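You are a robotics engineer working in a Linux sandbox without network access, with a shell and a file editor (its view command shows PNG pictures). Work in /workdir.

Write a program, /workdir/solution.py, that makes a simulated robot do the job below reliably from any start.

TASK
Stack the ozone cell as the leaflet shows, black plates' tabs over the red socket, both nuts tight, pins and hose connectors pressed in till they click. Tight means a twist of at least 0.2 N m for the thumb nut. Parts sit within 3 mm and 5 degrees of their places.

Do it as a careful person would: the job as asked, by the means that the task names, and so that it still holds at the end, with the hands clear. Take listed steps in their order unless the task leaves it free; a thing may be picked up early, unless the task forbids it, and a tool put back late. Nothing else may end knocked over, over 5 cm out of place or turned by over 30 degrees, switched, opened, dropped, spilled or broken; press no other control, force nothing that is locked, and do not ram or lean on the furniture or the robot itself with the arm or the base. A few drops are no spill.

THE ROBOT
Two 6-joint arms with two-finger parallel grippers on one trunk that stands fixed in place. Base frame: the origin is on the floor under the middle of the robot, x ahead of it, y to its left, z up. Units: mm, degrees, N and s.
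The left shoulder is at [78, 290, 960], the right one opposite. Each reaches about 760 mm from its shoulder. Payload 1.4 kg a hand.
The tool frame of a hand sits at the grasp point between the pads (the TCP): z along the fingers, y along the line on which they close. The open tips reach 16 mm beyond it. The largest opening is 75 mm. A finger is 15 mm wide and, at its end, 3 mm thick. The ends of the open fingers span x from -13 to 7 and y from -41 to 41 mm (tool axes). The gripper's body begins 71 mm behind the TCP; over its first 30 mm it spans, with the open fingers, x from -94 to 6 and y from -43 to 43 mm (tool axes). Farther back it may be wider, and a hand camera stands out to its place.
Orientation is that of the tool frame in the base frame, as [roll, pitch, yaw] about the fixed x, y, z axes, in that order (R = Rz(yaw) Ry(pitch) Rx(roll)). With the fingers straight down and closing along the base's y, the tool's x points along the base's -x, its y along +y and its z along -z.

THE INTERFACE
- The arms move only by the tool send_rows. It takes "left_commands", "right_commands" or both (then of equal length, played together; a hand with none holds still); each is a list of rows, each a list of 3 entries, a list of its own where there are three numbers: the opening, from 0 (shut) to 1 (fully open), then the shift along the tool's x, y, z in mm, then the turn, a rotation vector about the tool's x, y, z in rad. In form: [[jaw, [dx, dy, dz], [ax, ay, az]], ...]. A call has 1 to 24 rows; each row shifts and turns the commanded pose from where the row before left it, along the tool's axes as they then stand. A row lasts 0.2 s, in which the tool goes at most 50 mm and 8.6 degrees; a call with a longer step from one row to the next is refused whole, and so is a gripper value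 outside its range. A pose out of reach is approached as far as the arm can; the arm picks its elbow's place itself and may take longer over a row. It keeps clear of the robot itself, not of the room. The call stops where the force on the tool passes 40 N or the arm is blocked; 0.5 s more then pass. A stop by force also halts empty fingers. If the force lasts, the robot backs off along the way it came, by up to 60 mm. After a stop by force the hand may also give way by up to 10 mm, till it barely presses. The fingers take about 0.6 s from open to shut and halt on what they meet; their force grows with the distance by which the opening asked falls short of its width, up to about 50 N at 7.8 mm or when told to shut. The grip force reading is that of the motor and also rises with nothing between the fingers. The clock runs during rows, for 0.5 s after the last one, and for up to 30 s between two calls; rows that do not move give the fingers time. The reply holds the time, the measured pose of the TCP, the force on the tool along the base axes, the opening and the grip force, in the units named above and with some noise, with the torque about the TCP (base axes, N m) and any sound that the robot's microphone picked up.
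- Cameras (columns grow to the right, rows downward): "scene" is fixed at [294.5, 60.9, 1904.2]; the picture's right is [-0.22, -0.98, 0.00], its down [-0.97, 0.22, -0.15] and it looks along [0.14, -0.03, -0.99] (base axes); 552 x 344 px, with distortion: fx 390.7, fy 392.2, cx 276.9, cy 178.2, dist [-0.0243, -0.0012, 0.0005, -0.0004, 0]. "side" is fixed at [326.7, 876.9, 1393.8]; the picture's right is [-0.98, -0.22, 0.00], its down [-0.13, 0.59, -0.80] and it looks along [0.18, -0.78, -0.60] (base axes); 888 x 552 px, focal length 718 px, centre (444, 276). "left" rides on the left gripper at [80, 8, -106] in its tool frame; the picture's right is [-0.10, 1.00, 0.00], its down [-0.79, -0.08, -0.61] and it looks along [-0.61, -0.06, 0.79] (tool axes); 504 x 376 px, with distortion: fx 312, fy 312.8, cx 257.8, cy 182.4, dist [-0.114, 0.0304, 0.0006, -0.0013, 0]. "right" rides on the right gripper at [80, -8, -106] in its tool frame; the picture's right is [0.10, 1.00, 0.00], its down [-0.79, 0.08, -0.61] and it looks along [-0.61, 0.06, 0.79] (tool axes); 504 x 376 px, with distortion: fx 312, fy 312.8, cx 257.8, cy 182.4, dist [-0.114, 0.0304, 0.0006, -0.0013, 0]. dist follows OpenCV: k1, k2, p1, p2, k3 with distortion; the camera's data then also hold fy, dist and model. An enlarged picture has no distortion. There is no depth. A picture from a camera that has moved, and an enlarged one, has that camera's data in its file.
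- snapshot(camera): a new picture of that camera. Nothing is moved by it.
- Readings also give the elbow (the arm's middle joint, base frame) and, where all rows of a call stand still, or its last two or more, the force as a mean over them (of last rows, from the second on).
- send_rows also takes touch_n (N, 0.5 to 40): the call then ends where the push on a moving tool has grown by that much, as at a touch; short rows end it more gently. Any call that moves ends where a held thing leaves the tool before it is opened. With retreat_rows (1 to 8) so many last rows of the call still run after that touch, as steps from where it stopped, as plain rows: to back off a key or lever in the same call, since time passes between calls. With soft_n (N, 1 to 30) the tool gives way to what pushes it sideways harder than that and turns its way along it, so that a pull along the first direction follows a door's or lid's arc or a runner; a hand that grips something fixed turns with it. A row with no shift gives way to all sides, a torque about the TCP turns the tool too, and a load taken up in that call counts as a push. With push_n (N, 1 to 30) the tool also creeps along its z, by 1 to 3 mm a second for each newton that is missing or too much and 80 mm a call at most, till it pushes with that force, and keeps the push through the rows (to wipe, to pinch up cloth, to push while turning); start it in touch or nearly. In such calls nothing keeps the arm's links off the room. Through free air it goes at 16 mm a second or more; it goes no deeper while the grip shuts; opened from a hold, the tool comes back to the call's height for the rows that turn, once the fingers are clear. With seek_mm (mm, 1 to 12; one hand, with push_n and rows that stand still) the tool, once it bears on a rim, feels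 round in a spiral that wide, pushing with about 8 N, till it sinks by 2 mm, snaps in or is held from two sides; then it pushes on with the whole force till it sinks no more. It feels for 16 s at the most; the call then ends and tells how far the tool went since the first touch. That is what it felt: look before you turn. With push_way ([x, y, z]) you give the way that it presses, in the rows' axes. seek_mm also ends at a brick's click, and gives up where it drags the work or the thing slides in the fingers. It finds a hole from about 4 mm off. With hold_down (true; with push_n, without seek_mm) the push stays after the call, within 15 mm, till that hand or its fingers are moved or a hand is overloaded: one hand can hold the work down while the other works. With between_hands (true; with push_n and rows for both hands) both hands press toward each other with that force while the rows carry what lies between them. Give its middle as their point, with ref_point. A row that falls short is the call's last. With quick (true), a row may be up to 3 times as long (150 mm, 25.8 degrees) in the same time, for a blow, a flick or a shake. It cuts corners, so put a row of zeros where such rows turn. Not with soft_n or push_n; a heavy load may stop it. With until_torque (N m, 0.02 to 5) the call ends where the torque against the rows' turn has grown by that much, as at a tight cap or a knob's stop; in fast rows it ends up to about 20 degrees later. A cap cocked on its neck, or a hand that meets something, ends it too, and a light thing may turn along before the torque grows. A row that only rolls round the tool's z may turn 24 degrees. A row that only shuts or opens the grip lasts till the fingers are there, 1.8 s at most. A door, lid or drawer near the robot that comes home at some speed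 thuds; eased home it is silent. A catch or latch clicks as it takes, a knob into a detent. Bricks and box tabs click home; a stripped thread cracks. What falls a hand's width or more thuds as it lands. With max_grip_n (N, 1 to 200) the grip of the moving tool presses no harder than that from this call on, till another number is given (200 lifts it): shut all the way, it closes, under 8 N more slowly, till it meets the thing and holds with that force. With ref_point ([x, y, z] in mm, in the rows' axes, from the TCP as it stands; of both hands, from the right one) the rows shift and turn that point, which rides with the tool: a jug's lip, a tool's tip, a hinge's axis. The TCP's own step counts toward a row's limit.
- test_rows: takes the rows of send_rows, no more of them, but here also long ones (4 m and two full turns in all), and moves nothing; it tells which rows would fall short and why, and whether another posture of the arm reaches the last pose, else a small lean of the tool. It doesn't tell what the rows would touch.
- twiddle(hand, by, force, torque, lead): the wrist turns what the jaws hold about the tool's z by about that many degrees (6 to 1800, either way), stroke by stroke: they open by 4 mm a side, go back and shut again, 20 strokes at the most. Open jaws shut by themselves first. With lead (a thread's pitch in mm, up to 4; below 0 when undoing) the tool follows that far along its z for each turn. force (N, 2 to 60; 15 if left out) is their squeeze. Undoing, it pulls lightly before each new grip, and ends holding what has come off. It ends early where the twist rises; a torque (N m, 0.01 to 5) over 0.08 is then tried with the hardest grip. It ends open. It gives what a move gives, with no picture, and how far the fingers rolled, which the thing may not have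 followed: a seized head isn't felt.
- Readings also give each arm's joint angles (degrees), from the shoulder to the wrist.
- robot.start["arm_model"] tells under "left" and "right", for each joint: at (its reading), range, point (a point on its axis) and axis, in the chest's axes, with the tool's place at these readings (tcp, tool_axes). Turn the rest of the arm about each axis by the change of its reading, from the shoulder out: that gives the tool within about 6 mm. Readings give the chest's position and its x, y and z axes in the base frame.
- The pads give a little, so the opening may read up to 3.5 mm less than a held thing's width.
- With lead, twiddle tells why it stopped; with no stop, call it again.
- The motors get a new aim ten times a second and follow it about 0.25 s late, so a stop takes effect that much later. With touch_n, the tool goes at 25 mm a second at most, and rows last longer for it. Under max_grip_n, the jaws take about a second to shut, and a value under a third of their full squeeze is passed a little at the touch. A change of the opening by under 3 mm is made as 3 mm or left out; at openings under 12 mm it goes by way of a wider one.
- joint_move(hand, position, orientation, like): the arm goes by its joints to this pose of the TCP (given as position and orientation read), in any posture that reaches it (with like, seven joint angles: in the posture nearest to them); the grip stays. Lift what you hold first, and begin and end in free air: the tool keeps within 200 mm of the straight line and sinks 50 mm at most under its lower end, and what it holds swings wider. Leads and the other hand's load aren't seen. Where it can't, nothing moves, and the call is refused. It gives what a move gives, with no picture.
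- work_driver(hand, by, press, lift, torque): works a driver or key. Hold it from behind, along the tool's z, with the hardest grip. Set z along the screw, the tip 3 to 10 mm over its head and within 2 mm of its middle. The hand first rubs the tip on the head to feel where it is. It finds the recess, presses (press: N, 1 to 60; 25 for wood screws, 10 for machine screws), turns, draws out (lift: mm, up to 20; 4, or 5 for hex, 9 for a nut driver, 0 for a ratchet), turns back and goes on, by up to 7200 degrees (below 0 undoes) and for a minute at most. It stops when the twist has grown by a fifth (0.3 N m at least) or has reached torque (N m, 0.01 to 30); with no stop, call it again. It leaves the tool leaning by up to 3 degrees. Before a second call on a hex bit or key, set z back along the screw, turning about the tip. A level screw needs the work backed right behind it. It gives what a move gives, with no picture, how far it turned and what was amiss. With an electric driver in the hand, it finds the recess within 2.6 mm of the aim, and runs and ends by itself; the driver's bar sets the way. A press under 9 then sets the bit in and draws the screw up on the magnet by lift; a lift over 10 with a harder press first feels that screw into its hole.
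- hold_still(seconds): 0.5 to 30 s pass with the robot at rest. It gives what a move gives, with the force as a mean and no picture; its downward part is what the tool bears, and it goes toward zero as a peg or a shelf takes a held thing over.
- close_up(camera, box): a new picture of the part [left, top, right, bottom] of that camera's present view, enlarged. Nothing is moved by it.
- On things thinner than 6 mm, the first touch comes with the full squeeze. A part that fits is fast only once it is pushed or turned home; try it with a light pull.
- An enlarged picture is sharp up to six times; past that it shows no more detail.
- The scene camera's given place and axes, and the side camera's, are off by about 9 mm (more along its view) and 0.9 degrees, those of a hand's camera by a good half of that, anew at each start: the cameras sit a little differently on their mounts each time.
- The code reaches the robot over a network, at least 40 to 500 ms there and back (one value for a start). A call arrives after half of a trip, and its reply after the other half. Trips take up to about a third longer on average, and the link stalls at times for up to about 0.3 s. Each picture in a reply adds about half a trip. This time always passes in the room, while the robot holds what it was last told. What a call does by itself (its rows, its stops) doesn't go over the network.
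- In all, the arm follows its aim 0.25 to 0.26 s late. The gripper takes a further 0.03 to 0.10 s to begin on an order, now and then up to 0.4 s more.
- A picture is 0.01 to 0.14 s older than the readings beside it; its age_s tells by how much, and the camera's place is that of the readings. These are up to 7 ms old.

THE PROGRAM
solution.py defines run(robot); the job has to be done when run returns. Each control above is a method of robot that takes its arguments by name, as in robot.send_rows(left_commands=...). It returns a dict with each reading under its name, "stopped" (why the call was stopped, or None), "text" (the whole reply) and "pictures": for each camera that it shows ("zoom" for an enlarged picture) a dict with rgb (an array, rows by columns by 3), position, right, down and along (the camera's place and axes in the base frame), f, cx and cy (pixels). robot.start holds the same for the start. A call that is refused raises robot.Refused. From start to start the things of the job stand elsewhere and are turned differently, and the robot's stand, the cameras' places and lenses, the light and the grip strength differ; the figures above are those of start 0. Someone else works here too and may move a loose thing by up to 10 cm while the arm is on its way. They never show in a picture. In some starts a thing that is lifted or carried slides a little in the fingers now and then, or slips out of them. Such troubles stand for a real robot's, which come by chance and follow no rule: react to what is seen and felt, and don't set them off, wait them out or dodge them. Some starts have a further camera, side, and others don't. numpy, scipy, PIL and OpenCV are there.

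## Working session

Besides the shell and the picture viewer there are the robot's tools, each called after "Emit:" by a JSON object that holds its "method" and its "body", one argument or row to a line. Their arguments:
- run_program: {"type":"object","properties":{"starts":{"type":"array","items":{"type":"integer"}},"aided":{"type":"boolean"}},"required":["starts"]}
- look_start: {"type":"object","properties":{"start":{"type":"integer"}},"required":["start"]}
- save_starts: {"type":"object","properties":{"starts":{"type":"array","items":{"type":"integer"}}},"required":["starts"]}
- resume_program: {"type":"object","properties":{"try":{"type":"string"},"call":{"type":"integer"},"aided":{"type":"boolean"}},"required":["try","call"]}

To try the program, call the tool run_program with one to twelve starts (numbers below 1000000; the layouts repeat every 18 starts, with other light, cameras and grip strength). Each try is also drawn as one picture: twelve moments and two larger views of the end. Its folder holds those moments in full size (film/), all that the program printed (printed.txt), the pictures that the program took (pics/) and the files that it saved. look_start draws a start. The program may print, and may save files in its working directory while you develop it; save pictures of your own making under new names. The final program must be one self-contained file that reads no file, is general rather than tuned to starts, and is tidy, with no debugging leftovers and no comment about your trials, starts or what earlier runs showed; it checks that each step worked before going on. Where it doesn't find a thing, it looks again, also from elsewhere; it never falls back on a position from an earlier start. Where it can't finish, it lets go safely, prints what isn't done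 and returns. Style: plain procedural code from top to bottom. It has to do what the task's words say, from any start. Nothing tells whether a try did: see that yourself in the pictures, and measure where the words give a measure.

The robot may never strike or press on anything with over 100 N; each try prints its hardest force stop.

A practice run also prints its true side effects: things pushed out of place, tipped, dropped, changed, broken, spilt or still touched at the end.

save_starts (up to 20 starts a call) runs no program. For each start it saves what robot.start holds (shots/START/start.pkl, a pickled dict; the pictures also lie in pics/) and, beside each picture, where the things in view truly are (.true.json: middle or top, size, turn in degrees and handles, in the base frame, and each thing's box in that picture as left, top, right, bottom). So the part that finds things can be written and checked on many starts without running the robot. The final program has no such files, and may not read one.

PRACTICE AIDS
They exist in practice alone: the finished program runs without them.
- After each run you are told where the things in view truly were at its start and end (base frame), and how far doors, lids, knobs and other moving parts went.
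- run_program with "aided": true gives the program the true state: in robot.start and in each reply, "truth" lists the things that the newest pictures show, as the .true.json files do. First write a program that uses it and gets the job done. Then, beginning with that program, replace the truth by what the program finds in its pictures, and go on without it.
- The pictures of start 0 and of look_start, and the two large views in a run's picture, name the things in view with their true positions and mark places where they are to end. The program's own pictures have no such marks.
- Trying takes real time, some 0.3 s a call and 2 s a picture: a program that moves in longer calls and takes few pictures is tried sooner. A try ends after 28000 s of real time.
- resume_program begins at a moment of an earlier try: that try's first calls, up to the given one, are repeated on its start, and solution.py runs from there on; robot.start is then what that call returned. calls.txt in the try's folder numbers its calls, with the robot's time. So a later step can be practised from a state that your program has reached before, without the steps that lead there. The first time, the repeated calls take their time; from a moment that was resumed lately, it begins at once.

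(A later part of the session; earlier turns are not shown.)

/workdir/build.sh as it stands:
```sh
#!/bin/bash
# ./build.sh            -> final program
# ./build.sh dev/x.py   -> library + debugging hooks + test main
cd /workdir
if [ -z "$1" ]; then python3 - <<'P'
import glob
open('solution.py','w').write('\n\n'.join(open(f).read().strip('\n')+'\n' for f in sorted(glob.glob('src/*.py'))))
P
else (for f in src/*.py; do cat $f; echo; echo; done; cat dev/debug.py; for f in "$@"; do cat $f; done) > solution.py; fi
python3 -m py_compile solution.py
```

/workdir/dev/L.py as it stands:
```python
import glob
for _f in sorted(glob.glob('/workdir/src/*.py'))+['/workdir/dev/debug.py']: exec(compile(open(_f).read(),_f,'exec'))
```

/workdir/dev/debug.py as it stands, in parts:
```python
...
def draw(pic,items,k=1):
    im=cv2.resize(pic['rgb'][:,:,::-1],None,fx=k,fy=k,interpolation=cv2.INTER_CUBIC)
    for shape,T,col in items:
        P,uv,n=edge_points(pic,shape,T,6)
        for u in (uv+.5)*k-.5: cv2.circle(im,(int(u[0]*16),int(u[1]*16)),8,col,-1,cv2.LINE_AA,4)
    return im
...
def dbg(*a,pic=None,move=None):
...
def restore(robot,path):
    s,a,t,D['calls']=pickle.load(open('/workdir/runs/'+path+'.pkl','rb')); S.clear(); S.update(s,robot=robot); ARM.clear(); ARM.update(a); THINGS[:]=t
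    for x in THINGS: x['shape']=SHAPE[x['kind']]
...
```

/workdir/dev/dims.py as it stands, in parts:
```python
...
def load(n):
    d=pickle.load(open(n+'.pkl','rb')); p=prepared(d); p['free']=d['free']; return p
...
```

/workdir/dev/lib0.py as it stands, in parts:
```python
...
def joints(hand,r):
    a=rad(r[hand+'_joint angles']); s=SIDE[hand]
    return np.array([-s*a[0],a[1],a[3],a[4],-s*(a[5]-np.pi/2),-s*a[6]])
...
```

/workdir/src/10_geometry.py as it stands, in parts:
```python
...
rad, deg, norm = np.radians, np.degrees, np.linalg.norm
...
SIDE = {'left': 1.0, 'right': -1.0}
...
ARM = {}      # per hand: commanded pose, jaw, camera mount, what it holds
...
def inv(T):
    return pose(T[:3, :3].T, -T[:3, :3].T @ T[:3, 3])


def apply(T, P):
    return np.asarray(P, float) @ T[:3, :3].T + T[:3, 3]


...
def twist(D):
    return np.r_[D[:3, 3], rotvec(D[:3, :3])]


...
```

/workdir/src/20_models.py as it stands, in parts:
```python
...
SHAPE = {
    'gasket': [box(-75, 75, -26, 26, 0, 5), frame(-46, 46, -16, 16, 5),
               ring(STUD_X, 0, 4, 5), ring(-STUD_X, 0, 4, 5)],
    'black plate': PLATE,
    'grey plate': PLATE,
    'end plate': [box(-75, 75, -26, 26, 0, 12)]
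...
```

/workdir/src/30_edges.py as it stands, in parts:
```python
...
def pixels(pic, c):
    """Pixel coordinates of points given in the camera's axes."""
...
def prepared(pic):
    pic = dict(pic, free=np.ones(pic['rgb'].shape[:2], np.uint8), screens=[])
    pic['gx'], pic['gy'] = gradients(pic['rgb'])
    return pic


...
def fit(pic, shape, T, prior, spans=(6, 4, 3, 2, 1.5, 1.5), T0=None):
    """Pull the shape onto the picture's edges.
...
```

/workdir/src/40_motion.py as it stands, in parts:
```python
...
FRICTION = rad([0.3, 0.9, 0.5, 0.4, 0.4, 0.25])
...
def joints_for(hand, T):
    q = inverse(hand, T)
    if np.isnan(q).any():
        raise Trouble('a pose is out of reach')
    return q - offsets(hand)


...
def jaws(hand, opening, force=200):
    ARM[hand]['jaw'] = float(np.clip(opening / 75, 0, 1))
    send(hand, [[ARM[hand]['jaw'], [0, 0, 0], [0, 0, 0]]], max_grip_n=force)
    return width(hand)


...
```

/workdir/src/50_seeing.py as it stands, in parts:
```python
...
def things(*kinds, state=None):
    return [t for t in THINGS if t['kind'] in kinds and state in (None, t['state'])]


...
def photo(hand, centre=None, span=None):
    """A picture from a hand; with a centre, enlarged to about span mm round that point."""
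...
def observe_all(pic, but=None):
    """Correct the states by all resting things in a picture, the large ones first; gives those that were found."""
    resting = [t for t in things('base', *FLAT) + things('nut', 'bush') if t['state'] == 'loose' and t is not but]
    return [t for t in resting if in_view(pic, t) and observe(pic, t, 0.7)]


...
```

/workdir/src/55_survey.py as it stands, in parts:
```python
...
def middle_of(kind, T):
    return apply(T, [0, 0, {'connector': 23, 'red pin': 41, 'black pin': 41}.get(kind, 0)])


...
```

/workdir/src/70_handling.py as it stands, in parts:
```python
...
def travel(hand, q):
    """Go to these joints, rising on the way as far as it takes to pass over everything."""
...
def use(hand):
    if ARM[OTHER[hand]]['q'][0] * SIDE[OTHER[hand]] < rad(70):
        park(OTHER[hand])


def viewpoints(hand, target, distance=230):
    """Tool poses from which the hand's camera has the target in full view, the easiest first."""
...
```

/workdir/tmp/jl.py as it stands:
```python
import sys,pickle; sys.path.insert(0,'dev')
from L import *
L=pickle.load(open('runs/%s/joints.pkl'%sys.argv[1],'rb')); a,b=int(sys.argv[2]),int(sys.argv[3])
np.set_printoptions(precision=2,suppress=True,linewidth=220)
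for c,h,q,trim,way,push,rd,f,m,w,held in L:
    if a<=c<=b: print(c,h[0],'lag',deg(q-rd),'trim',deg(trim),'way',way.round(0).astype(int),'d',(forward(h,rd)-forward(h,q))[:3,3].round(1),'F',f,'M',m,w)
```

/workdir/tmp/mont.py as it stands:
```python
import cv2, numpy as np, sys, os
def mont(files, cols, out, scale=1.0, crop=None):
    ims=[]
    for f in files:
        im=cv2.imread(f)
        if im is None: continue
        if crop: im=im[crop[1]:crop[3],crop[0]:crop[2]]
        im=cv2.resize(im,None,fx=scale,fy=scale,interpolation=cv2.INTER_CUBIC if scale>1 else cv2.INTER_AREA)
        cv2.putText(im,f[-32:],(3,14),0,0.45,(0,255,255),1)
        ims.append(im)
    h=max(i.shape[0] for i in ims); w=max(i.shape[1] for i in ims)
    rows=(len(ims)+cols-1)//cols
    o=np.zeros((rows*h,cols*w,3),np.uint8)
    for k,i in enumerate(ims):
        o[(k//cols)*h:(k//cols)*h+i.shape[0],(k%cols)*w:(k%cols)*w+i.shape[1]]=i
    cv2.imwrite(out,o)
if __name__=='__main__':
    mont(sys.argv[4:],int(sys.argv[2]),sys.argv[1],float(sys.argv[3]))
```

Emit:
{"method": "run_program", "body": {
  "starts": [9]
}}

```text
start 9: the program ran to its end; ended at 769 s after 316 calls; force stops 0; side effects: cell gasket on the floor; picture: runs/020_start9/film.png
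truly, at the start (base frame, mm): cell gasket middle [356.0, 327.0, 759.0], turned -94.0 degrees; anode plate middle [523.0, 332.0, 758.0], turned -94.0 degrees; cell gasket middle [439.0, 321.0, 759.0], turned -94.0 degrees; cathode plate middle [606.0, 326.0, 758.0], turned -94.0 degrees; cell gasket middle [383.0, -248.0, 759.0], turned -91.0 degrees; anode plate middle [632.0, -234.0, 758.0], turned -91.0 degrees; cell gasket middle [466.0, -249.0, 759.0], turned -91.0 degrees; cathode plate middle [549.0, -233.0, 758.0], turned -91.0 degrees; cell gasket middle [650.0, -49.0, 759.0], turned -95.0 degrees; end plate middle [614.0, 126.0, 749.0], turned -90.0 degrees; spacer bush middle [408.0, -93.0, 745.0], turned 67.0 degrees; spacer bush middle [411.0, 146.0, 745.0], turned 102.0 degrees; thumb nut middle [336.0, 136.0, 748.0], turned -175.0 degrees; hose connector middle [383.0, -454.0, 748.0], turned 147.0 degrees; red terminal pin middle [494.0, -399.0, 787.0], turned -176.0 degrees; thumb nut middle [376.0, 50.0, 748.0], turned 90.0 degrees
truly, at the end (base frame, mm): cell gasket middle [500.0, 41.0, 777.0], turned -90.0 degrees; anode plate middle [500.0, 57.0, 774.0], turned -90.0 degrees; cell gasket middle [500.0, 39.0, 770.0], turned -90.0 degrees; cathode plate middle [605.0, 326.0, 758.0], turned -94.0 degrees; cell gasket middle [499.0, 41.0, 784.0], turned -90.0 degrees; anode plate middle [500.0, 58.0, 788.0], turned -90.0 degrees; cell gasket middle [362.0, -776.0, 2.0], turned 47.0 degrees; cathode plate middle [501.0, 24.0, 781.0], turned 90.0 degrees; cell gasket middle [650.0, -49.0, 759.0], turned -95.0 degrees; end plate middle [614.0, 126.0, 749.0], turned -90.0 degrees; spacer bush middle [408.0, -93.0, 745.0], turned 67.0 degrees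; spacer bush middle [411.0, 146.0, 745.0], turned 102.0 degrees; thumb nut middle [336.0, 136.0, 748.0], turned -175.0 degrees; hose connector middle [383.0, -454.0, 748.0], turned 147.0 degrees; red terminal pin middle [494.0, -399.0, 787.0], turned -176.0 degrees; thumb nut middle [376.0, 50.0, 748.0], turned 90.0 degrees
```

```bash
cd /workdir && cut -c1-200 runs/020_start9/log.txt | sed -n '10,200p'
```

```text
37 CK start clock 88.1 real 110
37 move 0 gasket [460.6 305.3 757.1] l[w52 -10/0>-10/0 d5]
42 look gasket (1.00 231 0.50) [462.2 304.6 757.1] <p042>
44 down -4.07 [-3.8 -0.6 -4.1] (-1.20 -0.50 0.70)
47 held gasket 0.90 224 [0.1 -0.3 -1.3 0.8 -0.1 -0.2] 36.6
48 lifted <p048>
52 held gasket 0.88 225 [0. 0.1 -0.1 0.1 -0.1 0. ] 36.6
52 base (base end plate nut nut) (0.97 66 0.13) [-2.2 -1. 0.5 -5.7 0.3 -0.9] <p052>
57 land 0 0.63 [-0.3 0.1 95.1] (-2.10 0.90 3.90) 36.6
58 held gasket 0.79 225 [-0.1 -0. 0.2 -0.1 0. 0. ] 36.6
58 base (end plate bush nut nut) (0.89 63 1.36) [-2.2 -0.8 0.4 -5.5 0.2 -1. ] <p058>
58 at [0.4 0.9 94.2]
62 land 1 0.21 [-0.2 0.5 81.7] (1.00 -0.70 -0.40) 50.6
63 low 24.0 33.2 (0.20 0.50 2.30) 51.1
66 set 1.00 [-1. -0. 1.1 0.7 -0.3 0. ] <p066>
66 CK 0 clock 161.6 real 184
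66 move 1 black plate [545.9 295.2 756.8] l[w52 -10/0>-10/0 d6]
69 look black plate (0.81 343 4.76) [546.7 295.2 756.9] <p069>
72 down -1.88 [-0.1 -0.3 -1.9] (-0.90 -0.30 -0.90)
75 held black plate 0.80 404 [1.2 -0.5 1.7 1. 0.2 0.1] 51.1
76 lifted <p076>
77 TEXT stopped in row 5 (left hand): the held thing left the tool; the commanded pose is now the measured one
77 TROUBLE the left arm was stopped: stopped in row 5 (left hand): the held thing left the tool; the commanded pose is now the measured one
89 move 1 black plate [546.9 295.9 757. ] l[w52 -10/0>-10/0 d6]
93 look black plate (0.79 344 5.30) [547.8 296.2 757. ] <p093>
95 down 0.29 [0.5 -0.8 0.3] (-1.20 -0.40 0.70)
98 held black plate 0.82 398 [2.3 -0.3 1.2 1.2 -0.1 0.1] 51.1
99 lifted <p099>
103 held black plate 0.83 397 [-0.1 -0. -0.1 -0. -0.1 0. ] 51.1
103 base (gasket end plate nut nut) (0.92 60 0.72) [-2.1 -0.6 0.1 -5.4 0.4 -0.6] <p103>
107 land 0 0.51 [0.6 0.7 82.6] (-0.50 0.60 0.40) 51.1
108 low 29.0 37.7 (-1.20 -0.10 0.00) 51.1
111 set 0.86 [-0.2 -0.3 0.9 -1. 0. -0. ] <p111>
111 CK 1 clock 250.6 real 246
111 move 2 gasket [468.2 -269.4 757. ] r[w52 35/0>35/0 d7]
116 look gasket (0.97 301 4.00) [468. -269.7 756.9] <p116>
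118 down -3.91 [-3.6 0.4 -3.9] (-1.40 -0.40 1.30)
121 held gasket 0.69 315 [-2.6 -0.2 -0.9 0.9 0.3 -0.6] 36.3
122 lifted <p122>
127 held gasket 0.73 315 [0.2 -0.2 -1. -1.6 -0.9 0.4] 36.3
127 base (end plate nut) (0.74 43 0.89) [-3. 1.8 -3.1 3.7 1.3 -2.8] <p127>
133 land 0 0.49 [-0.3 -0.6 93.1] (-3.60 -1.90 3.70) 36.4
134 held gasket 0.62 318 [-0.2 0.1 0.3 0.4 0.4 -0.1] 36.4
134 base (end plate nut nut) (0.94 68 0.25) [-2.9 1.7 -3.2 3.6 1.3 -2.7] <p134>
134 at [0.9 -1.6 95.1]
141 land 1 0.46 [0.7 -0.9 94.7] (-1.80 -2.00 3.20) 36.3
142 held gasket 0.63 315 [-0.2 0.1 0.3 0.2 0.4 -0.2] 36.3
142 base (end plate nut nut) (0.91 68 0.04) [-2.9 1.6 -3.2 3.6 1.4 -2.6] <p142>
142 at [0.9 -1.1 95.2]
146 land 2 0.37 [2.9 -0.3 95.5] (-2.60 -2.30 3.70) 36.3
147 held gasket 0.52 316 [-0.1 0.3 0.4 0.2 0.4 -0.3] 36.3
147 base (end plate nut nut) (0.87 68 0.19) [-3. 1.6 -3.2 3.6 1.4 -2.7] <p147>
147 at [2.9 -0.9 95.9]
151 land 3 0.40 [-0.1 1.9 96.3] (-2.10 -1.10 3.90) 36.3
152 held gasket 0.71 317 [0.6 -0.5 -1. -0.8 -1.2 0.8] 36.3
152 base (end plate nut nut) (0.91 68 0.10) [-3. 1.6 -3.2 3.6 1.4 -2.6] <p152>
152 at [-0.9 2.3 95.4]
160 land 4 0.91 [0.1 -2.5 95.7] (-1.80 -1.50 2.20) 36.3
161 held gasket 0.66 324 [-0. 0.1 0.2 1. 0.6 0.3] 36.3
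161 base (end plate nut nut) (0.90 68 0.02) [-2.9 1.6 -3.2 3.7 1.4 -2.7] <p161>
161 at [0.5 -2.1 95.7]
167 land 5 0.28 [-1.6 0.1 94.4] (-2.30 -2.20 2.90) 36.3
168 held gasket 0.72 318 [0.1 -0. -0.1 0.1 -0.2 -0. ] 36.3
168 base (end plate nut nut) (0.91 68 0.04) [-3. 1.6 -3.2 3.6 1.4 -2.6] <p168>
168 at [-1.8 -0.4 94.6]
171 land 6 0.42 [1. -1.3 94.9] (-0.90 -1.80 2.70) 36.3
172 held gasket 0.73 316 [-0.1 0. -0. -0.1 -0. 0. ] 36.3
172 base (end plate nut nut) (0.91 68 0.01) [-3. 1.6 -3.2 3.6 1.4 -2.7] <p172>
172 at [0.8 -1.5 94.7]
178 land 7 0.71 [0.9 1.2 94.6] (-1.50 -1.70 3.10) 36.3
179 held gasket 0.71 322 [0. -0. 0. 0.1 -0.1 0. ] 36.3
179 base (end plate nut nut) (0.88 68 0.06) [-3. 1.6 -3.2 3.6 1.4 -2.7] <p179>
179 at [1. 1.3 94.7]
180 TROUBLE the gasket does not go over the studs
192 move 2 gasket [381.7 313. 757.1] l[w52 -15/0>-15/0 d5]
195 look gasket (0.97 269 1.43) [381.7 312.9 757.1] <p195>
198 down 0.67 [0.5 0.6 0.7] (-0.30 0.30 0.90)
201 held gasket 0.86 263 [1.1 -0.4 1.1 0.3 -0.7 0.3] 36.3
202 lifted <p202>
206 held gasket 0.87 267 [0.2 -0. 0.5 -0. 0.6 -0. ] 36.3
206 base (base end plate nut nut) (0.97 65 0.16) [-2.3 -0.7 0. -5.5 0.3 -0.7] <p206>
210 land 0 0.46 [-2.2 -0.2 96. ] (-0.20 1.60 4.30) 36.3
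211 held gasket 0.88 266 [0. 0. -0.6 0.8 -0.3 -0.1] 36.3
211 base (gasket end plate nut nut) (0.94 64 0.41) [-2.2 -0.6 0.1 -5.5 0.3 -0.6] <p211>
211 at [-1.1 0.3 94.3]
214 land 1 0.32 [-0.1 1.4 83.9] (3.50 -0.90 1.40) 50.1
215 low 31.0 40.1 (-0.10 0.20 0.00) 50.9
218 set 1.00 [0.4 -0.4 1. 0. -0.3 -0. ] <p218>
218 CK 2 clock 527.1 real 471
218 move 3 grey plate [549.6 -275.5 757.2] r[w52 30/0>30/0 d7]
221 TEXT heard: thud
222 TEXT heard: thud
224 look grey plate (0.92 329 4.21) [548.4 -275.8 757.3] <p224>
227 down -0.77 [-0.9 0.3 -0.8] (-3.10 -1.20 0.50)
230 held grey plate 0.90 369 [1. -0.2 -0.6 -0.1 -0.1 0.2] 51.0
231 lifted <p231>
236 held grey plate 0.85 371 [0.3 0. -0. -0. -0.1 0. ] 51.0
236 base (base end plate nut nut) (0.84 64 0.08) [-3. 1.4 -2.4 3.3 1.3 -2.7] <p236>
239 land 0 0.32 [1.6 -1.2 93.8] (-3.70 -3.20 1.70) 51.0
240 held grey plate 0.83 372 [-0.2 -0.1 -0. 0.1 0.1 0. ] 51.0
240 base (end plate bush nut nut) (0.92 65 0.00) [-3. 1.3 -2.5 3.2 1.3 -2.6] <p240>
240 at [2.3 -2.2 95.3]
243 land 1 0.42 [-1. 1.9 81.9] (-1.20 -1.10 -1.40) 51.0
244 low 36.0 44.3 (2.00 0.70 2.60) 51.0
247 set 0.87 [-0.3 0.5 1.6 0.4 -0.1 -0. ] <p247>
247 CK 3 clock 599.5 real 527
247 move 4 gasket [382. -266.4 756.9] r[w52 35/0>35/0 d7]
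250 look gasket (0.93 284 3.61) [381.8 -266.9 756.8] <p250>
253 down -0.07 [-0.7 -0. -0.1] (0.40 -0.50 0.70)
256 held gasket 0.82 300 [0.5 0.1 -1.1 0.5 -0. 0.2] 36.0
257 lifted <p257>
261 held gasket 0.79 301 [0.2 -0. 0. 0.2 -0.1 -0. ] 36.0
261 base (base end plate nut nut) (0.97 36 0.19) [-3.1 1.1 -2. 3.2 1.3 -2.7] <p261>
264 land 0 0.18 [-0.3 0.9 93.6] (-4.40 -3.50 2.90) 36.0
265 held gasket 0.82 301 [0.1 0.1 -0.1 -0.3 0. 0.1] 36.0
265 base (end plate nut nut) (0.92 66 0.11) [-3.1 1.1 -2.1 3.1 1.3 -2.6] <p265>
265 at [0.6 0. 94.8]
271 land 1 0.51 [-0.3 1.5 85.9] (-2.30 -1.50 -0.60) 50.2
272 low 38.0 46.9 (3.60 1.60 -0.60) 50.7
275 set 0.97 [-0.6 0.8 1.3 -0.1 -0. -0.2] <p275>
275 CK 4 clock 668.0 real 588
275 move 5 black plate [631. -281.1 757.1] r-drag42(l34,o66)
278 look black plate (0.87 343 3.17) [630.8 -281.3 757.1] <p278>
281 drag 16.7 [3.2 1. 5.1] (3.00 0.40 -0.30)
282 drag 33.3 [6.6 0.5 5.6] (2.60 0.00 -0.60)
283 drag 50.0 [8.3 0.7 5.2] (3.00 -0.20 1.20)
285 move 5 black plate [588.9 -278.8 757.1] r[w52 25/-5>25/-5 d12]
288 look black plate (0.86 363 3.49) [597.5 -281.1 757.1] <p288>
292 down -0.46 [0.2 0.4 -0.5] (-2.00 -0.30 0.90)
295 held black plate 0.79 435 [2.1 0.1 -0.4 -0. -0.1 0.3] 50.9
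296 lifted <p296>
300 held black plate 0.83 435 [0. 0. -0. -0.1 -0.1 0. ] 50.9
300 base (base end plate nut nut) (0.88 65 0.09) [-3. 1.1 -2. 3.2 1.4 -2.7] <p300>
303 land 0 0.48 [0.2 -0.7 94.2] (-3.60 -1.70 3.50) 50.9
304 held black plate 0.79 435 [-0. 0. -0. 0.1 0.1 -0. ] 50.9
304 base (end plate bush nut nut) (0.91 66 0.28) [-3. 1.1 -2.1 3. 1.3 -2.6] <p304>
304 at [0.9 -1.4 95.2]
312 land 1 0.64 [-1.3 1.7 83.5] (-2.50 -1.60 -1.60) 50.9
313 low 43.0 56.4 (-2.10 -1.50 -0.70) 50.9
316 set 0.88 [0.5 0.8 1. -0.5 0. -0.2] <p316>
316 CK 5 clock 769.0 real 682
```

```bash
cd /workdir && python3 tmp/mont.py tmp/a.png 2 0.95 runs/020_start9/p{127,134,236,240}.jpg
```

```text
(no output)
```

View /workdir/tmp/a.png

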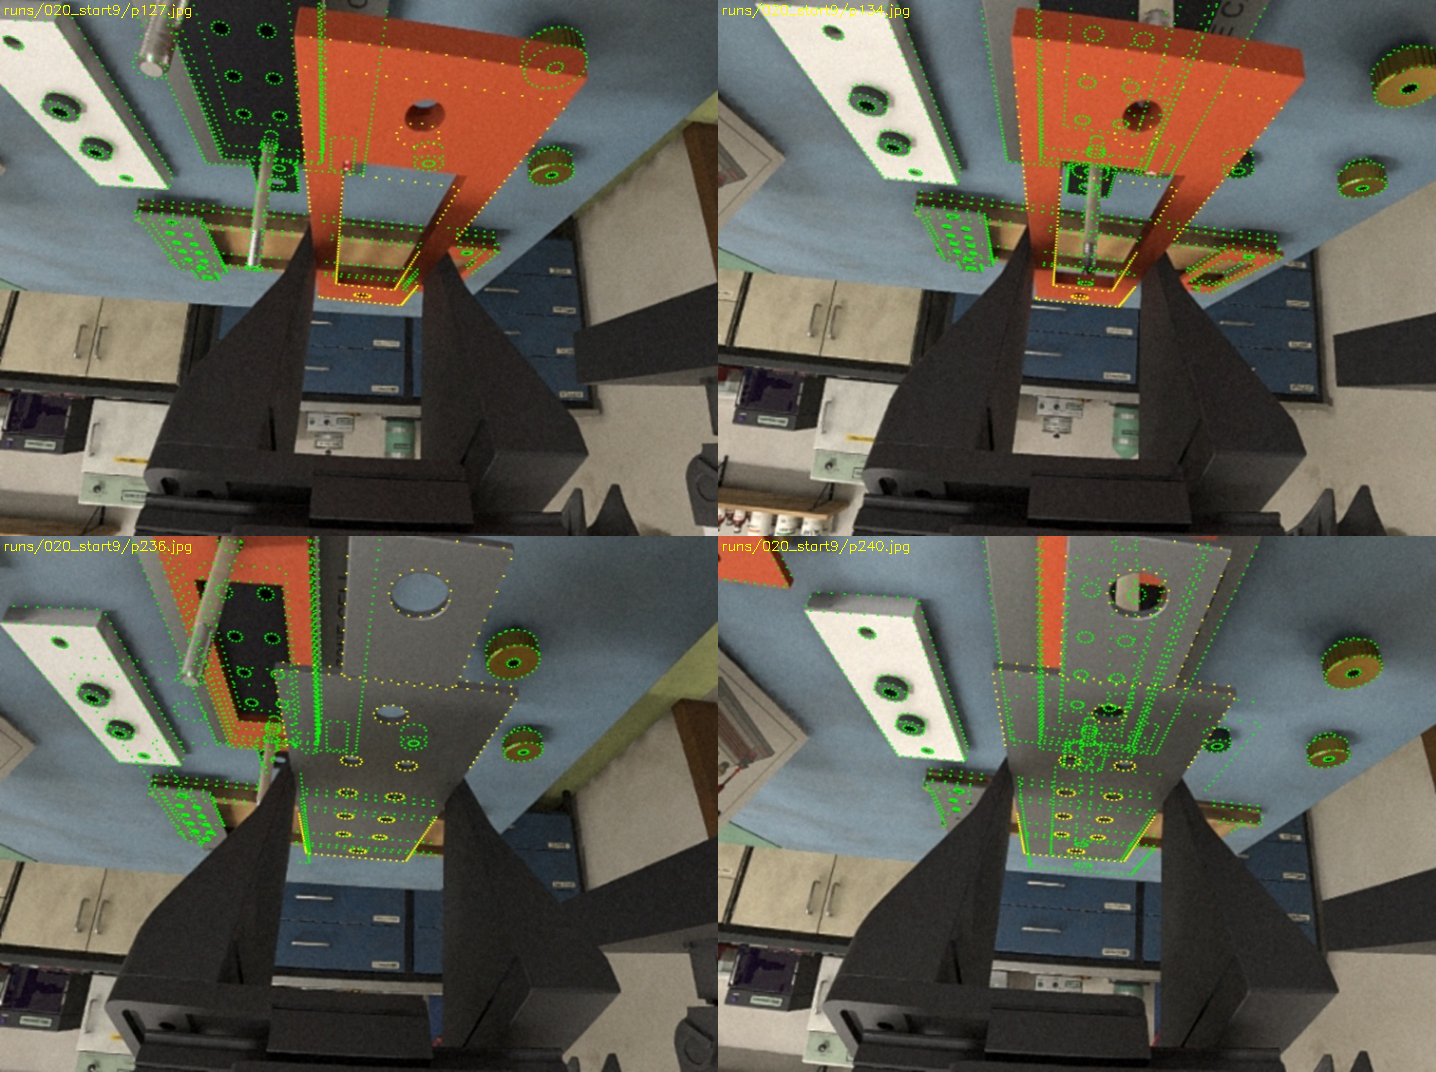

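```bash
cd /workdir/runs/020_start9 && ls -l --time-style=+%H:%M:%S | awk '{print $6,$7}' | grep -v pkl | sort | awk 'NR%4==1' | tr '\n' ' '; ls -l --time-style=+%H:%M:%S | grep -E "ck_|film|calls|solution"; ls pics | wc -l; ls -l --time-style=+%H:%M:%S pics | sed -n '2,12p'; ps aux --sort=-%cpu | head -5; nproc; free -g
```

```text
  01:03:13 printed.txt 01:04:26 p023.jpg 01:05:03 p037.jpg 01:06:05 p058.jpg 01:06:57 p093.jpg 01:07:24 p116.jpg 01:08:08 p142.jpg 01:09:17 p168.jpg 01:10:24 p202.jpg 01:11:13 p224.jpg 01:12:00 p247.jpg 01:12:42 p265.jpg 01:13:37 p296.jpg 01:14:35 p316.jpg -rw-r--r-- 1 agent agent    6723 00:00:00 calls.txt
-rw-r--r-- 1 agent agent 1378404 01:06:17 ck_0.pkl
-rw-r--r-- 1 agent agent 1378575 01:07:19 ck_1.pkl
-rw-r--r-- 1 agent agent 1378942 01:11:04 ck_2.pkl
-rw-r--r-- 1 agent agent 1379119 01:12:00 ck_3.pkl
-rw-r--r-- 1 agent agent 1379308 01:13:00 ck_4.pkl
-rw-r--r-- 1 agent agent 1379483 01:14:35 ck_5.pkl
-rw-r--r-- 1 agent agent 1378193 01:05:03 ck_start.pkl
drwxr-xr-x 2 agent agent    4096 01:14:58 film
-rw-r--r-- 1 agent agent 1591484 00:00:00 film.png
-rw-r--r-- 1 agent agent   82477 01:03:09 solution.py
168
-rw-r--r-- 1 agent agent    275 00:00:00 000_left.json
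-rw-r--r-- 1 agent agent 261390 00:00:00 000_left.png
-rw-r--r-- 1 agent agent    274 00:00:00 000_right.json
-rw-r--r-- 1 agent agent 301408 00:00:00 000_right.png
-rw-r--r-- 1 agent agent    275 00:00:00 000_scene.json
-rw-r--r-- 1 agent agent 317317 00:00:00 000_scene.png
-rw-r--r-- 1 agent agent    197 00:00:00 000_side.json
-rw-r--r-- 1 agent agent 725665 00:00:00 000_side.png
-rw-r--r-- 1 agent agent    275 00:00:00 004_scene.json
-rw-r--r-- 1 agent agent 312952 00:00:00 004_scene.png
-rw-r--r-- 1 agent agent    195 00:00:00 005_zoom.json
USER       PID %CPU %MEM    VSZ   RSS TTY      STAT START   TIME COMMAND
root         1  0.2  0.3  65092 13140 ?        S<Ll Dec26   0:25 /process_api --firecracker-init --addr 0.0.0.0:2024 --max-ws-buffer-size 32768 --block-local-connections --log-vsock-port 5002 --control-vsock-port 5001 --listen-vsock-port 2024 --tcp-readiness-only --auth-required
root      3787  0.1  0.0      0     0 ?        I    01:19   0:00 [kdamond.0]
root      3466  0.0  0.0      0     0 ?        I    00:55   0:00 [kworker/1:1-virtio_vsock]
2
               total        used        free      shared  buff/cache   available
Mem:               3           0           3           0           0           3
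Swap:              0           0           0
```

```bash
cd /workdir/runs && for d in 018_*; do echo $d $(stat -c %y $d/solution.py $d/survey.pkl $d/film | cut -c12-19); done; stat -c '%y %n' 019_start9/{solution.py,log.txt,film,.} 020_start9/{film,.,pics}; stat -c '%z %n' 020_start9/{film.png,calls.txt,film/*} | head -5
```

```text
018_start0 00:31:19 00:31:38 00:31:45
018_start1 00:31:52 00:32:07 00:32:17
018_start11 00:31:18 00:31:41 00:31:51
018_start13 00:31:28 00:31:56 00:32:04
018_start15 00:31:45 00:32:08 00:32:18
018_start16 00:31:28 00:31:49 00:32:02
018_start4 00:32:08 00:32:38 00:32:49
018_start5 00:31:37 00:31:54 00:32:02
018_start6 00:32:00 00:32:17 00:32:23
018_start9 00:31:55 00:32:23 00:32:30
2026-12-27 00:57:16.282900065 +0000 019_start9/solution.py
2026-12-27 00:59:27.262613879 +0000 019_start9/log.txt
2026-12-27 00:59:42.161892434 +0000 019_start9/film
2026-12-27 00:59:42.173892434 +0000 019_start9/.
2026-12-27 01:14:58.941931102 +0000 020_start9/film
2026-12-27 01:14:58.977931103 +0000 020_start9/.
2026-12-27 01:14:35.101011465 +0000 020_start9/pics
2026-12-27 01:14:58.937931102 +0000 020_start9/film.png
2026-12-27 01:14:58.941931102 +0000 020_start9/calls.txt
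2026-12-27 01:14:58.937931102 +0000 020_start9/film/00_0s.png
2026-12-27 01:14:58.937931102 +0000 020_start9/film/01_35s.png
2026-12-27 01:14:58.937931102 +0000 020_start9/film/02_67s.png
```

```bash
cd /workdir
cat > tmp/fr.py <<'E'
import sys,pickle; sys.path.insert(0,'dev')
from L import *
np.set_printoptions(precision=2,suppress=True,linewidth=220)
for run in sys.argv[1:]:
  L=pickle.load(open('runs/%s/joints.pkl'%run,'rb'))
  for hand in SIDE:
    E=[];W=[];prev=None;D_=[]
    for i,(c,h,q,trim,way,push,rd,f,m,w,held) in enumerate(L):
        if h!=hand: continue
        if i+1<len(L) and L[i+1][1]==h and np.allclose(L[i+1][2],q) and L[i+1][0]==c+1 and abs(L[i+1][9]-w)<1: continue
        e=deg(rd-(q+trim+push+FRICTION*way))
        if np.abs(e).max()<2.5 and norm(f)<3.5: E.append(e);W.append(way)
    E=np.array(E);W=np.array(W)
    print(run,hand,len(E))
    for s in (1,-1):
        print('  way',s,' '.join('%5.2f+-%.2f(%2d)'%(E[W[:,j]*s>.9,j].mean(),E[W[:,j]*s>.9,j].std(),(W[:,j]*s>.9).sum()) for j in range(6)))
E
python3 tmp/fr.py 020_start9;  python3 tmp/jl.py 020_start9 278 284; python3 tmp/jl.py 020_start9 117 120
```

```text
020_start9 left 63
  way 1 -0.14+-0.12(48) -0.64+-0.28(35) -0.09+-0.45(44) -0.20+-0.22(21) -0.25+-0.23(50) -0.18+-0.21(47)
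  way -1  0.13+-0.19( 6)  0.76+-0.47(26)  0.33+-0.47(17)  0.20+-0.33(40)  0.22+-0.11( 9)  0.31+-0.21( 7)
020_start9 right 84
  way 1 -0.20+-0.09(71) -0.52+-0.38(52) -0.34+-0.37(65) -0.00+-0.39(22) -0.27+-0.20(75) -0.23+-0.17(75)
  way -1  0.23+-0.09(11)  1.13+-0.51(32)  0.03+-0.54(19)  0.34+-0.36(60)  0.14+-0.16( 7)  0.34+-0.13( 7)
279 r lag [-0.04  0.36 -0.06  0.22  0.11 -0.15] trim [ 0.01 -0.34 -0.44  0.24 -0.06 -0.  ] way [ 1  1  1 -1  1  1] d [1.5 1.  3.8] F [-1.8, -0.3, 1.4] M [0.0, 0.02, 0.02] 64.7
280 r lag [-0.16  0.01  0.53 -0.34 -0.04 -0.18] trim [ 0.01 -0.34 -0.44  0.24 -0.06 -0.  ] way [ 1  1  1 -1  1  1] d [1.3 1.9 2.7] F [-3.0, -0.3, 0.5] M [0.04, -0.02, 0.0] 64.7
281 r lag [-0.06  0.01  1.02 -0.62  0.11  0.04] trim [ 0.01 -0.34 -0.44  0.24 -0.06 -0.  ] way [ 1 -1  1 -1  1  1] d [3.1 1.2 5.1] F [3.0, 0.4, -0.3] M [-0.01, 0.0, 0.02] 64.7
282 r lag [0.06 0.15 0.39 1.02 0.3  0.1 ] trim [ 0.01  0.   -0.44  0.24 -0.06 -0.  ] way [ 1 -1  1 -1  1  1] d [6.5 0.8 5.8] F [2.6, 0.0, -0.6] M [0.05, 0.01, 0.04] 64.7
283 r lag [-0.07 -0.25  1.12  0.64 -0.13  0.08] trim [ 0.01  0.39 -0.44  0.24 -0.06 -0.  ] way [ 1 -1  1 -1  1  1] d [8.2 1.1 5.4] F [3.0, -0.2, 1.2] M [0.02, 0.02, 0.01] 64.7
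284 r lag [ 0.02 -0.84  0.78 -0.26 -0.15  0.03] trim [ 0.01  0.76 -0.44  0.24 -0.06 -0.  ] way [ 0  1 -1  1  0  0] d [ 0.9 -0.6 -4. ] F [-3.3, 0.2, 0.0] M [0.02, -0.03, 0.0] 64.7
117 r lag [-0.01 -0.14 -0.06  0.08  0.22 -0.03] trim [0. 0. 0. 0. 0. 0.] way [ 1  1  1 -1  1  1] d [-0.6  0.6 -1.4] F [-0.4, 0.0, 0.2] M [0.04, 0.01, -0.01] 65.0
118 r lag [-0.11 -0.4  -0.35 -0.02  0.14 -0.18] trim [0. 0. 0. 0. 0. 0.] way [ 1  1  1 -1  1  1] d [-3.7  0.3 -3.9] F [-1.4, -0.4, 1.3] M [0.05, 0.02, 0.0] 65.0
119 r lag [-0.11 -0.48 -0.17  0.02 -0.11 -0.09] trim [0. 0. 0. 0. 0. 0.] way [ 1  1  1 -1  1  1] d [-2.5 -0.1 -3.6] F [-0.8, -1.6, 0.9] M [0.08, 0.0, 0.03] 36.3
120 r lag [-0.18 -0.54  0.79 -0.67 -0.08 -0.2 ] trim [0. 0. 0. 0. 0. 0.] way [ 1 -1 -1  1  1  1] d [ 0.7  1.2 -0.6] F [1.0, -0.4, -1.7] M [0.02, -0.01, -0.01] 36.3
```

```bash
cd /workdir && cat > dev/P.py <<'E'
from L import *
import glob
np.set_printoptions(precision=2,suppress=True,linewidth=220)
def loadp(run,n):
    d=pickle.load(open('/workdir/runs/%s/p%03d.pkl'%(run,n),'rb')); p=prepared(d); p['free']=d['free']; return p
def tw(D): return twist(D)*[1,1,1,57.3,57.3,57.3]
def crop(p,items,c,half,k=4):
    im=draw(p,items,k); u,v=int(c[0]*k),int(c[1]*k); h=half*k
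    im=cv2.copyMakeBorder(im,h,h,h,h,cv2.BORDER_CONSTANT); return im[max(v,0):max(v,0)+2*h,max(u,0):max(u,0)+2*h]
E
cat > dev/q1.py <<'E'
from P import *
ims=[]
for n in (23,37,52,103,127,236,261,300):
    p=loadp('020_start9',n); B=[T for k,T in p['things'] if k=='base'][0]
    p['screens']=[(SHAPE[k],T) for k,T in p['things'] if k!='base' and norm((T-B)[:3,3])<200]
    T,sh,c,H=fit(p,SHAPE['base'],B,[2,2,2,.02,.02,.02]); print(n,sh,c,tw(inv(B)@T))
    if n in (23,37,236,300):
        p['screens']=[]
        for x in (-62,62):
            uv=pixels(p,apply(T,[x,0,85]))
            ims.append(crop(p,[(SHAPE['base'],T,(0,255,0))],uv.clip(0,[503,375]),44))
cv2.imwrite('/workdir/tmp/a.png',np.vstack([np.hstack(ims[:4]),np.hstack(ims[4:])]))
E
cd dev && python3 q1.py
```

```text
23 0.9188741721854304 604 [ 0.03  0.31  0.17  0.72 -0.22  0.17]
37 0.8321299638989169 554 [-0.18  0.38  0.28  0.83  0.25 -0.14]
52 0.8925619834710744 121 [ 1.5  -0.01  0.09  1.36  0.05 -0.02]
103 1.0 29 [-0.   -0.51 -0.09  0.   -0.    0.  ]
127 0.72 125 [ 0.75  0.15 -0.61 -0.08 -0.2  -0.05]
236 0.9625 80 [-0.62 -0.02 -0.72 -0.63 -0.27  0.1 ]
261 1.0 46 [-0.16  0.01 -0.25 -0.33  0.02  0.18]
300 0.9565217391304348 23 [0.07 0.15 0.09 0.2  0.08 0.03]
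```

View /workdir/tmp/a.png

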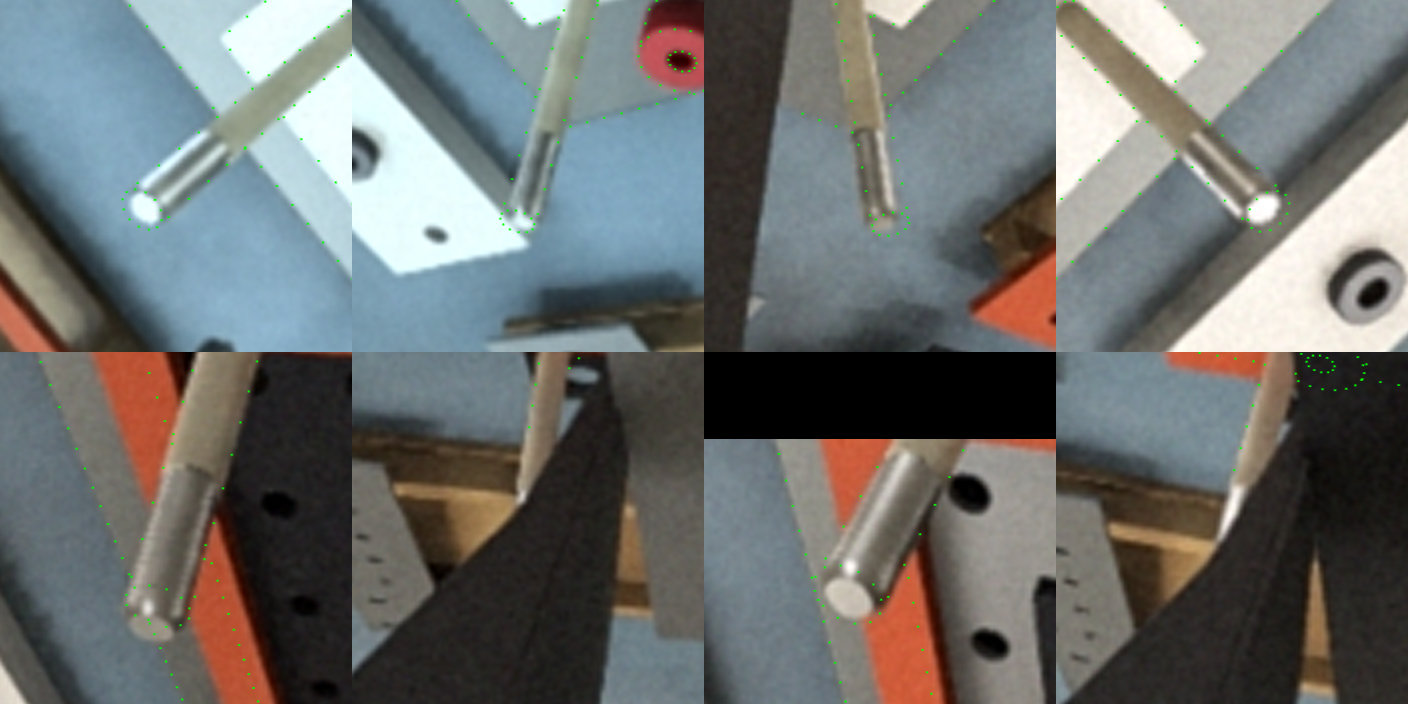

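```bash
cd /workdir && cat dev/dims.py; ls runs/005_start0 runs/006_start0 runs/01[0-7]*/ | tr '\n' ' ' | cut -c1-1800
```

```text
exec(open('/workdir/dev/L.py').read())
import json
np.set_printoptions(precision=2,suppress=True,linewidth=170)
def load(n):
    d=pickle.load(open(n+'.pkl','rb')); p=prepared(d); p['free']=d['free']; return p
def loadj(n):
    d=json.load(open(n+'.json')); d={k:np.array(v) if isinstance(v,list) else v for k,v in d.items()}; d['rgb']=cv2.imread(n+'.png')[:,:,::-1].copy(); p=prepared(d); p['C']=given_pose(p); return p
def score(p,shape,T):
    P,uv,n=edge_points(p,shape,T,2)
    if len(P)==0: return 0
    gx=cv2.remap(p['gx'],uv[:,:1].astype(np.float32),uv[:,1:].astype(np.float32),cv2.INTER_CUBIC)[:,0]; gy=cv2.remap(p['gy'],uv[:,:1].astype(np.float32),uv[:,1:].astype(np.float32),cv2.INTER_CUBIC)[:,0]
    return np.sqrt(norm(gx*n[:,:1]+gy*n[:,1:],axis=1)).mean()
def tune(pics,Ts,make,th,prior,rounds=3,rng=1.5):
    for r in range(rounds):
        for i,p in enumerate(pics): Ts[i]=fit(p,make(th),Ts[i],prior)[0]
        for k in th:
            vs=th[k]+np.arange(-rng,rng+.01,rng/8)
            sc=[sum(score(p,make(dict(th,**{k:v})),T) for p,T in zip(pics,Ts)) for v in vs]
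            th[k]=float(vs[int(np.argmax(sc))])
        rng*=0.6
    print({k:round(v,1) for k,v in th.items()})
    return th
runs/005_start0: calls.txt film film.png l00.pkl l00.png l01.pkl l01.png l02.pkl l02.png l03.pkl l03.png l04.pkl l04.png l05.pkl l05.png l06.pkl l06.png l07.pkl l07.png l08.pkl l08.png l09.pkl l09.png l10.pkl l10.png l11.pkl l11.png l12.pkl l12.png l13.pkl l13.png l14.pkl l14.png pics printed.txt r00.pkl r00.png r01.pkl r01.png r02.pkl r02.png r03.pkl r03.png r04.pkl r04.png r05.pkl r05.png r06.pkl r06.png r07.pkl r07.png r08.pkl r08.png s_base.pkl s_base.png s_cg.pkl s_cg.png s_end.pkl s_end.png s_gas.pkl s_gas.png s_hold.pkl s_hold.png s_pl.pkl s_pl.png s_rack.pkl s_rack.png solution.py  runs/006_start0: b0_0.pkl b0_0.png b0_1.pkl b0_1.png b1_0.pkl b1_0.png b1_1.pkl b1_1.png b2_0.pkl b2_0.png b2_1.pkl b2_1.png b3_0.pkl b3_0.png b3_1.pkl b3_1.png b4_0.pkl b4_0.png b4_1.pkl b4_1.png b5_0.pkl b5_0.png b5_1.pkl b5_1.png bz.pkl bz.png calls.txt f00.pkl f00.png f12.pkl f12.png f26.pkl f26.png f52.pkl f52.png f75.pkl f75.png film film.png fz00.pkl fz00.png fz75a.pkl fz75a.png fz75b.pkl fz75b.png pics printed.txt ramp.pkl side_a.pkl side_a.png side_b.pkl side_b.png side_c.pkl side_c.png solution.py  runs/010_start0/: a0.pkl a0.png a1.pkl a1.png a2.pkl a2.png a3.pkl a3.png a4.pkl a4.png a5.pkl a5.png calls.txt film film.png pics printed.txt s0.png s1.png solution.py  runs/011_start0/: a0.pkl a0.png a1.pkl a1.png b0.pkl b0.png b1.pkl b1.png b2.pkl b2.png b3.pkl b3.png calls.txt film film.png pics printed.txt s0.png s1.png s2.png s3.png solution.py  runs/012_start0/: film film.png pics printed.txt solution.py  runs/013_start0/: calls.txt film film.png log.pkl pics printed.txt solution.py  runs/014_start0/: calls.txt film film.png pics printed.txt solution.py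  runs/015_start0/: calls.txt film film.png pics printed.txt solution.py  runs/016_start0/: calls.txt film film.png pics pr
```

```bash
cd /workdir && cat > dev/m2.py <<'E'
def inspect(hand,name,P,span,dist=170,n=3):
    use(hand); jaws(hand,75)
    vs=viewpoints(hand,P,dist)[:14]; got=[]
    for k in range(n):
        if not vs: break
        T=vs[0] if not got else max(vs,key=lambda T:min(norm(apply(T,ARM[hand]['mount'][:3,3])-g) for g in got))
        got.append(apply(T,ARM[hand]['mount'][:3,3]))
        travel(hand,joints_for(hand,T)); pic=photo(hand); observe_all(pic)
        dbg(name,pic=photo(hand,P,span))
@guarded
def run(robot):
    restore(robot,'020_start9/ck_start')
    B=things('base')[0]['T']
    for t in things('connector'):
        dbg(t['T'][:3,3],t['T'][:3,2]); inspect('right','connector',middle_of('connector',t['T']),70,n=2)
    for t in things('red pin','black pin'): inspect('right',t['kind'],apply(t['T'],[0,0,55]),80,n=2)
    inspect('left','stud',apply(B,[62,0,80]),50,150,3)
    inspect('left','socket',apply(B,[98.5,0,20]),50,170,2)
    inspect('left','port',apply(things('end plate')[0]['T'],[20,0,15]),50,150,2)
    inspect('left','nut',apply(things('nut')[0]['T'],[0,0,8]),50,150,2)
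    inspect('left','bush',apply(min(things('bush'),key=lambda t:-t['T'][1,3])['T'],[0,0,5]),50,150,2)
E
./build.sh dev/m2.py
```

```text
(no output)
```

Emit:
{"method": "resume_program", "body": {
  "try": "020_start9",
  "call": 37
}}

```text
start 9: the program ran to its end; ended at 184 s after 55 calls; force stops 0; side effects: none; picture: runs/021_start9/film.png
truly, at the start (base frame, mm): cell gasket middle [356.0, 327.0, 759.0], turned -94.0 degrees; anode plate middle [523.0, 332.0, 758.0], turned -94.0 degrees; cell gasket middle [439.0, 321.0, 759.0], turned -94.0 degrees; cathode plate middle [606.0, 326.0, 758.0], turned -94.0 degrees; cell gasket middle [383.0, -248.0, 759.0], turned -91.0 degrees; anode plate middle [632.0, -234.0, 758.0], turned -91.0 degrees; cell gasket middle [466.0, -249.0, 759.0], turned -91.0 degrees; cathode plate middle [549.0, -233.0, 758.0], turned -91.0 degrees; cell gasket middle [650.0, -49.0, 759.0], turned -95.0 degrees; end plate middle [614.0, 126.0, 749.0], turned -90.0 degrees; spacer bush middle [408.0, -93.0, 745.0], turned 67.0 degrees; spacer bush middle [411.0, 146.0, 745.0], turned 102.0 degrees; thumb nut middle [336.0, 136.0, 748.0], turned -175.0 degrees; hose connector middle [383.0, -454.0, 748.0], turned 147.0 degrees; red terminal pin middle [494.0, -399.0, 787.0], turned -176.0 degrees; thumb nut middle [376.0, 50.0, 748.0], turned 90.0 degrees
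truly, at the end (base frame, mm): cell gasket middle [356.0, 327.0, 759.0], turned -94.0 degrees; anode plate middle [523.0, 332.0, 758.0], turned -94.0 degrees; cell gasket middle [439.0, 321.0, 759.0], turned -94.0 degrees; cathode plate middle [606.0, 326.0, 758.0], turned -94.0 degrees; cell gasket middle [383.0, -248.0, 759.0], turned -91.0 degrees; anode plate middle [632.0, -234.0, 758.0], turned -91.0 degrees; cell gasket middle [466.0, -249.0, 759.0], turned -91.0 degrees; cathode plate middle [549.0, -233.0, 758.0], turned -91.0 degrees; cell gasket middle [650.0, -49.0, 759.0], turned -95.0 degrees; end plate middle [614.0, 126.0, 749.0], turned -90.0 degrees; spacer bush middle [408.0, -93.0, 745.0], turned 67.0 degrees; spacer bush middle [411.0, 146.0, 745.0], turned 102.0 degrees; thumb nut middle [336.0, 136.0, 748.0], turned -175.0 degrees; hose connector middle [383.0, -454.0, 748.0], turned 147.0 degrees; red terminal pin middle [494.0, -399.0, 787.0], turned -176.0 degrees; thumb nut middle [376.0, 50.0, 748.0], turned 90.0 degrees
```

```bash
cd /workdir; cut -c1-250 runs/021_start9/log.txt; python3 tmp/mont.py tmp/a.png 4 0.47 runs/021_start9/p*.jpg
```

```text
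37 [394.3 -485. 747.8] [-0.8 0.6 0. ]
41 connector <p041>
44 connector <p044>
44 [695.8 -250.4 747.7] [-0.4 0.9 0. ]
49 red pin <p049>
53 red pin <p053>
57 black pin <p057>
60 black pin <p060>
66 stud <p066>
70 stud <p070>
73 stud <p073>
77 socket <p077>
81 socket <p081>
87 nut <p087>
91 nut <p091>
```

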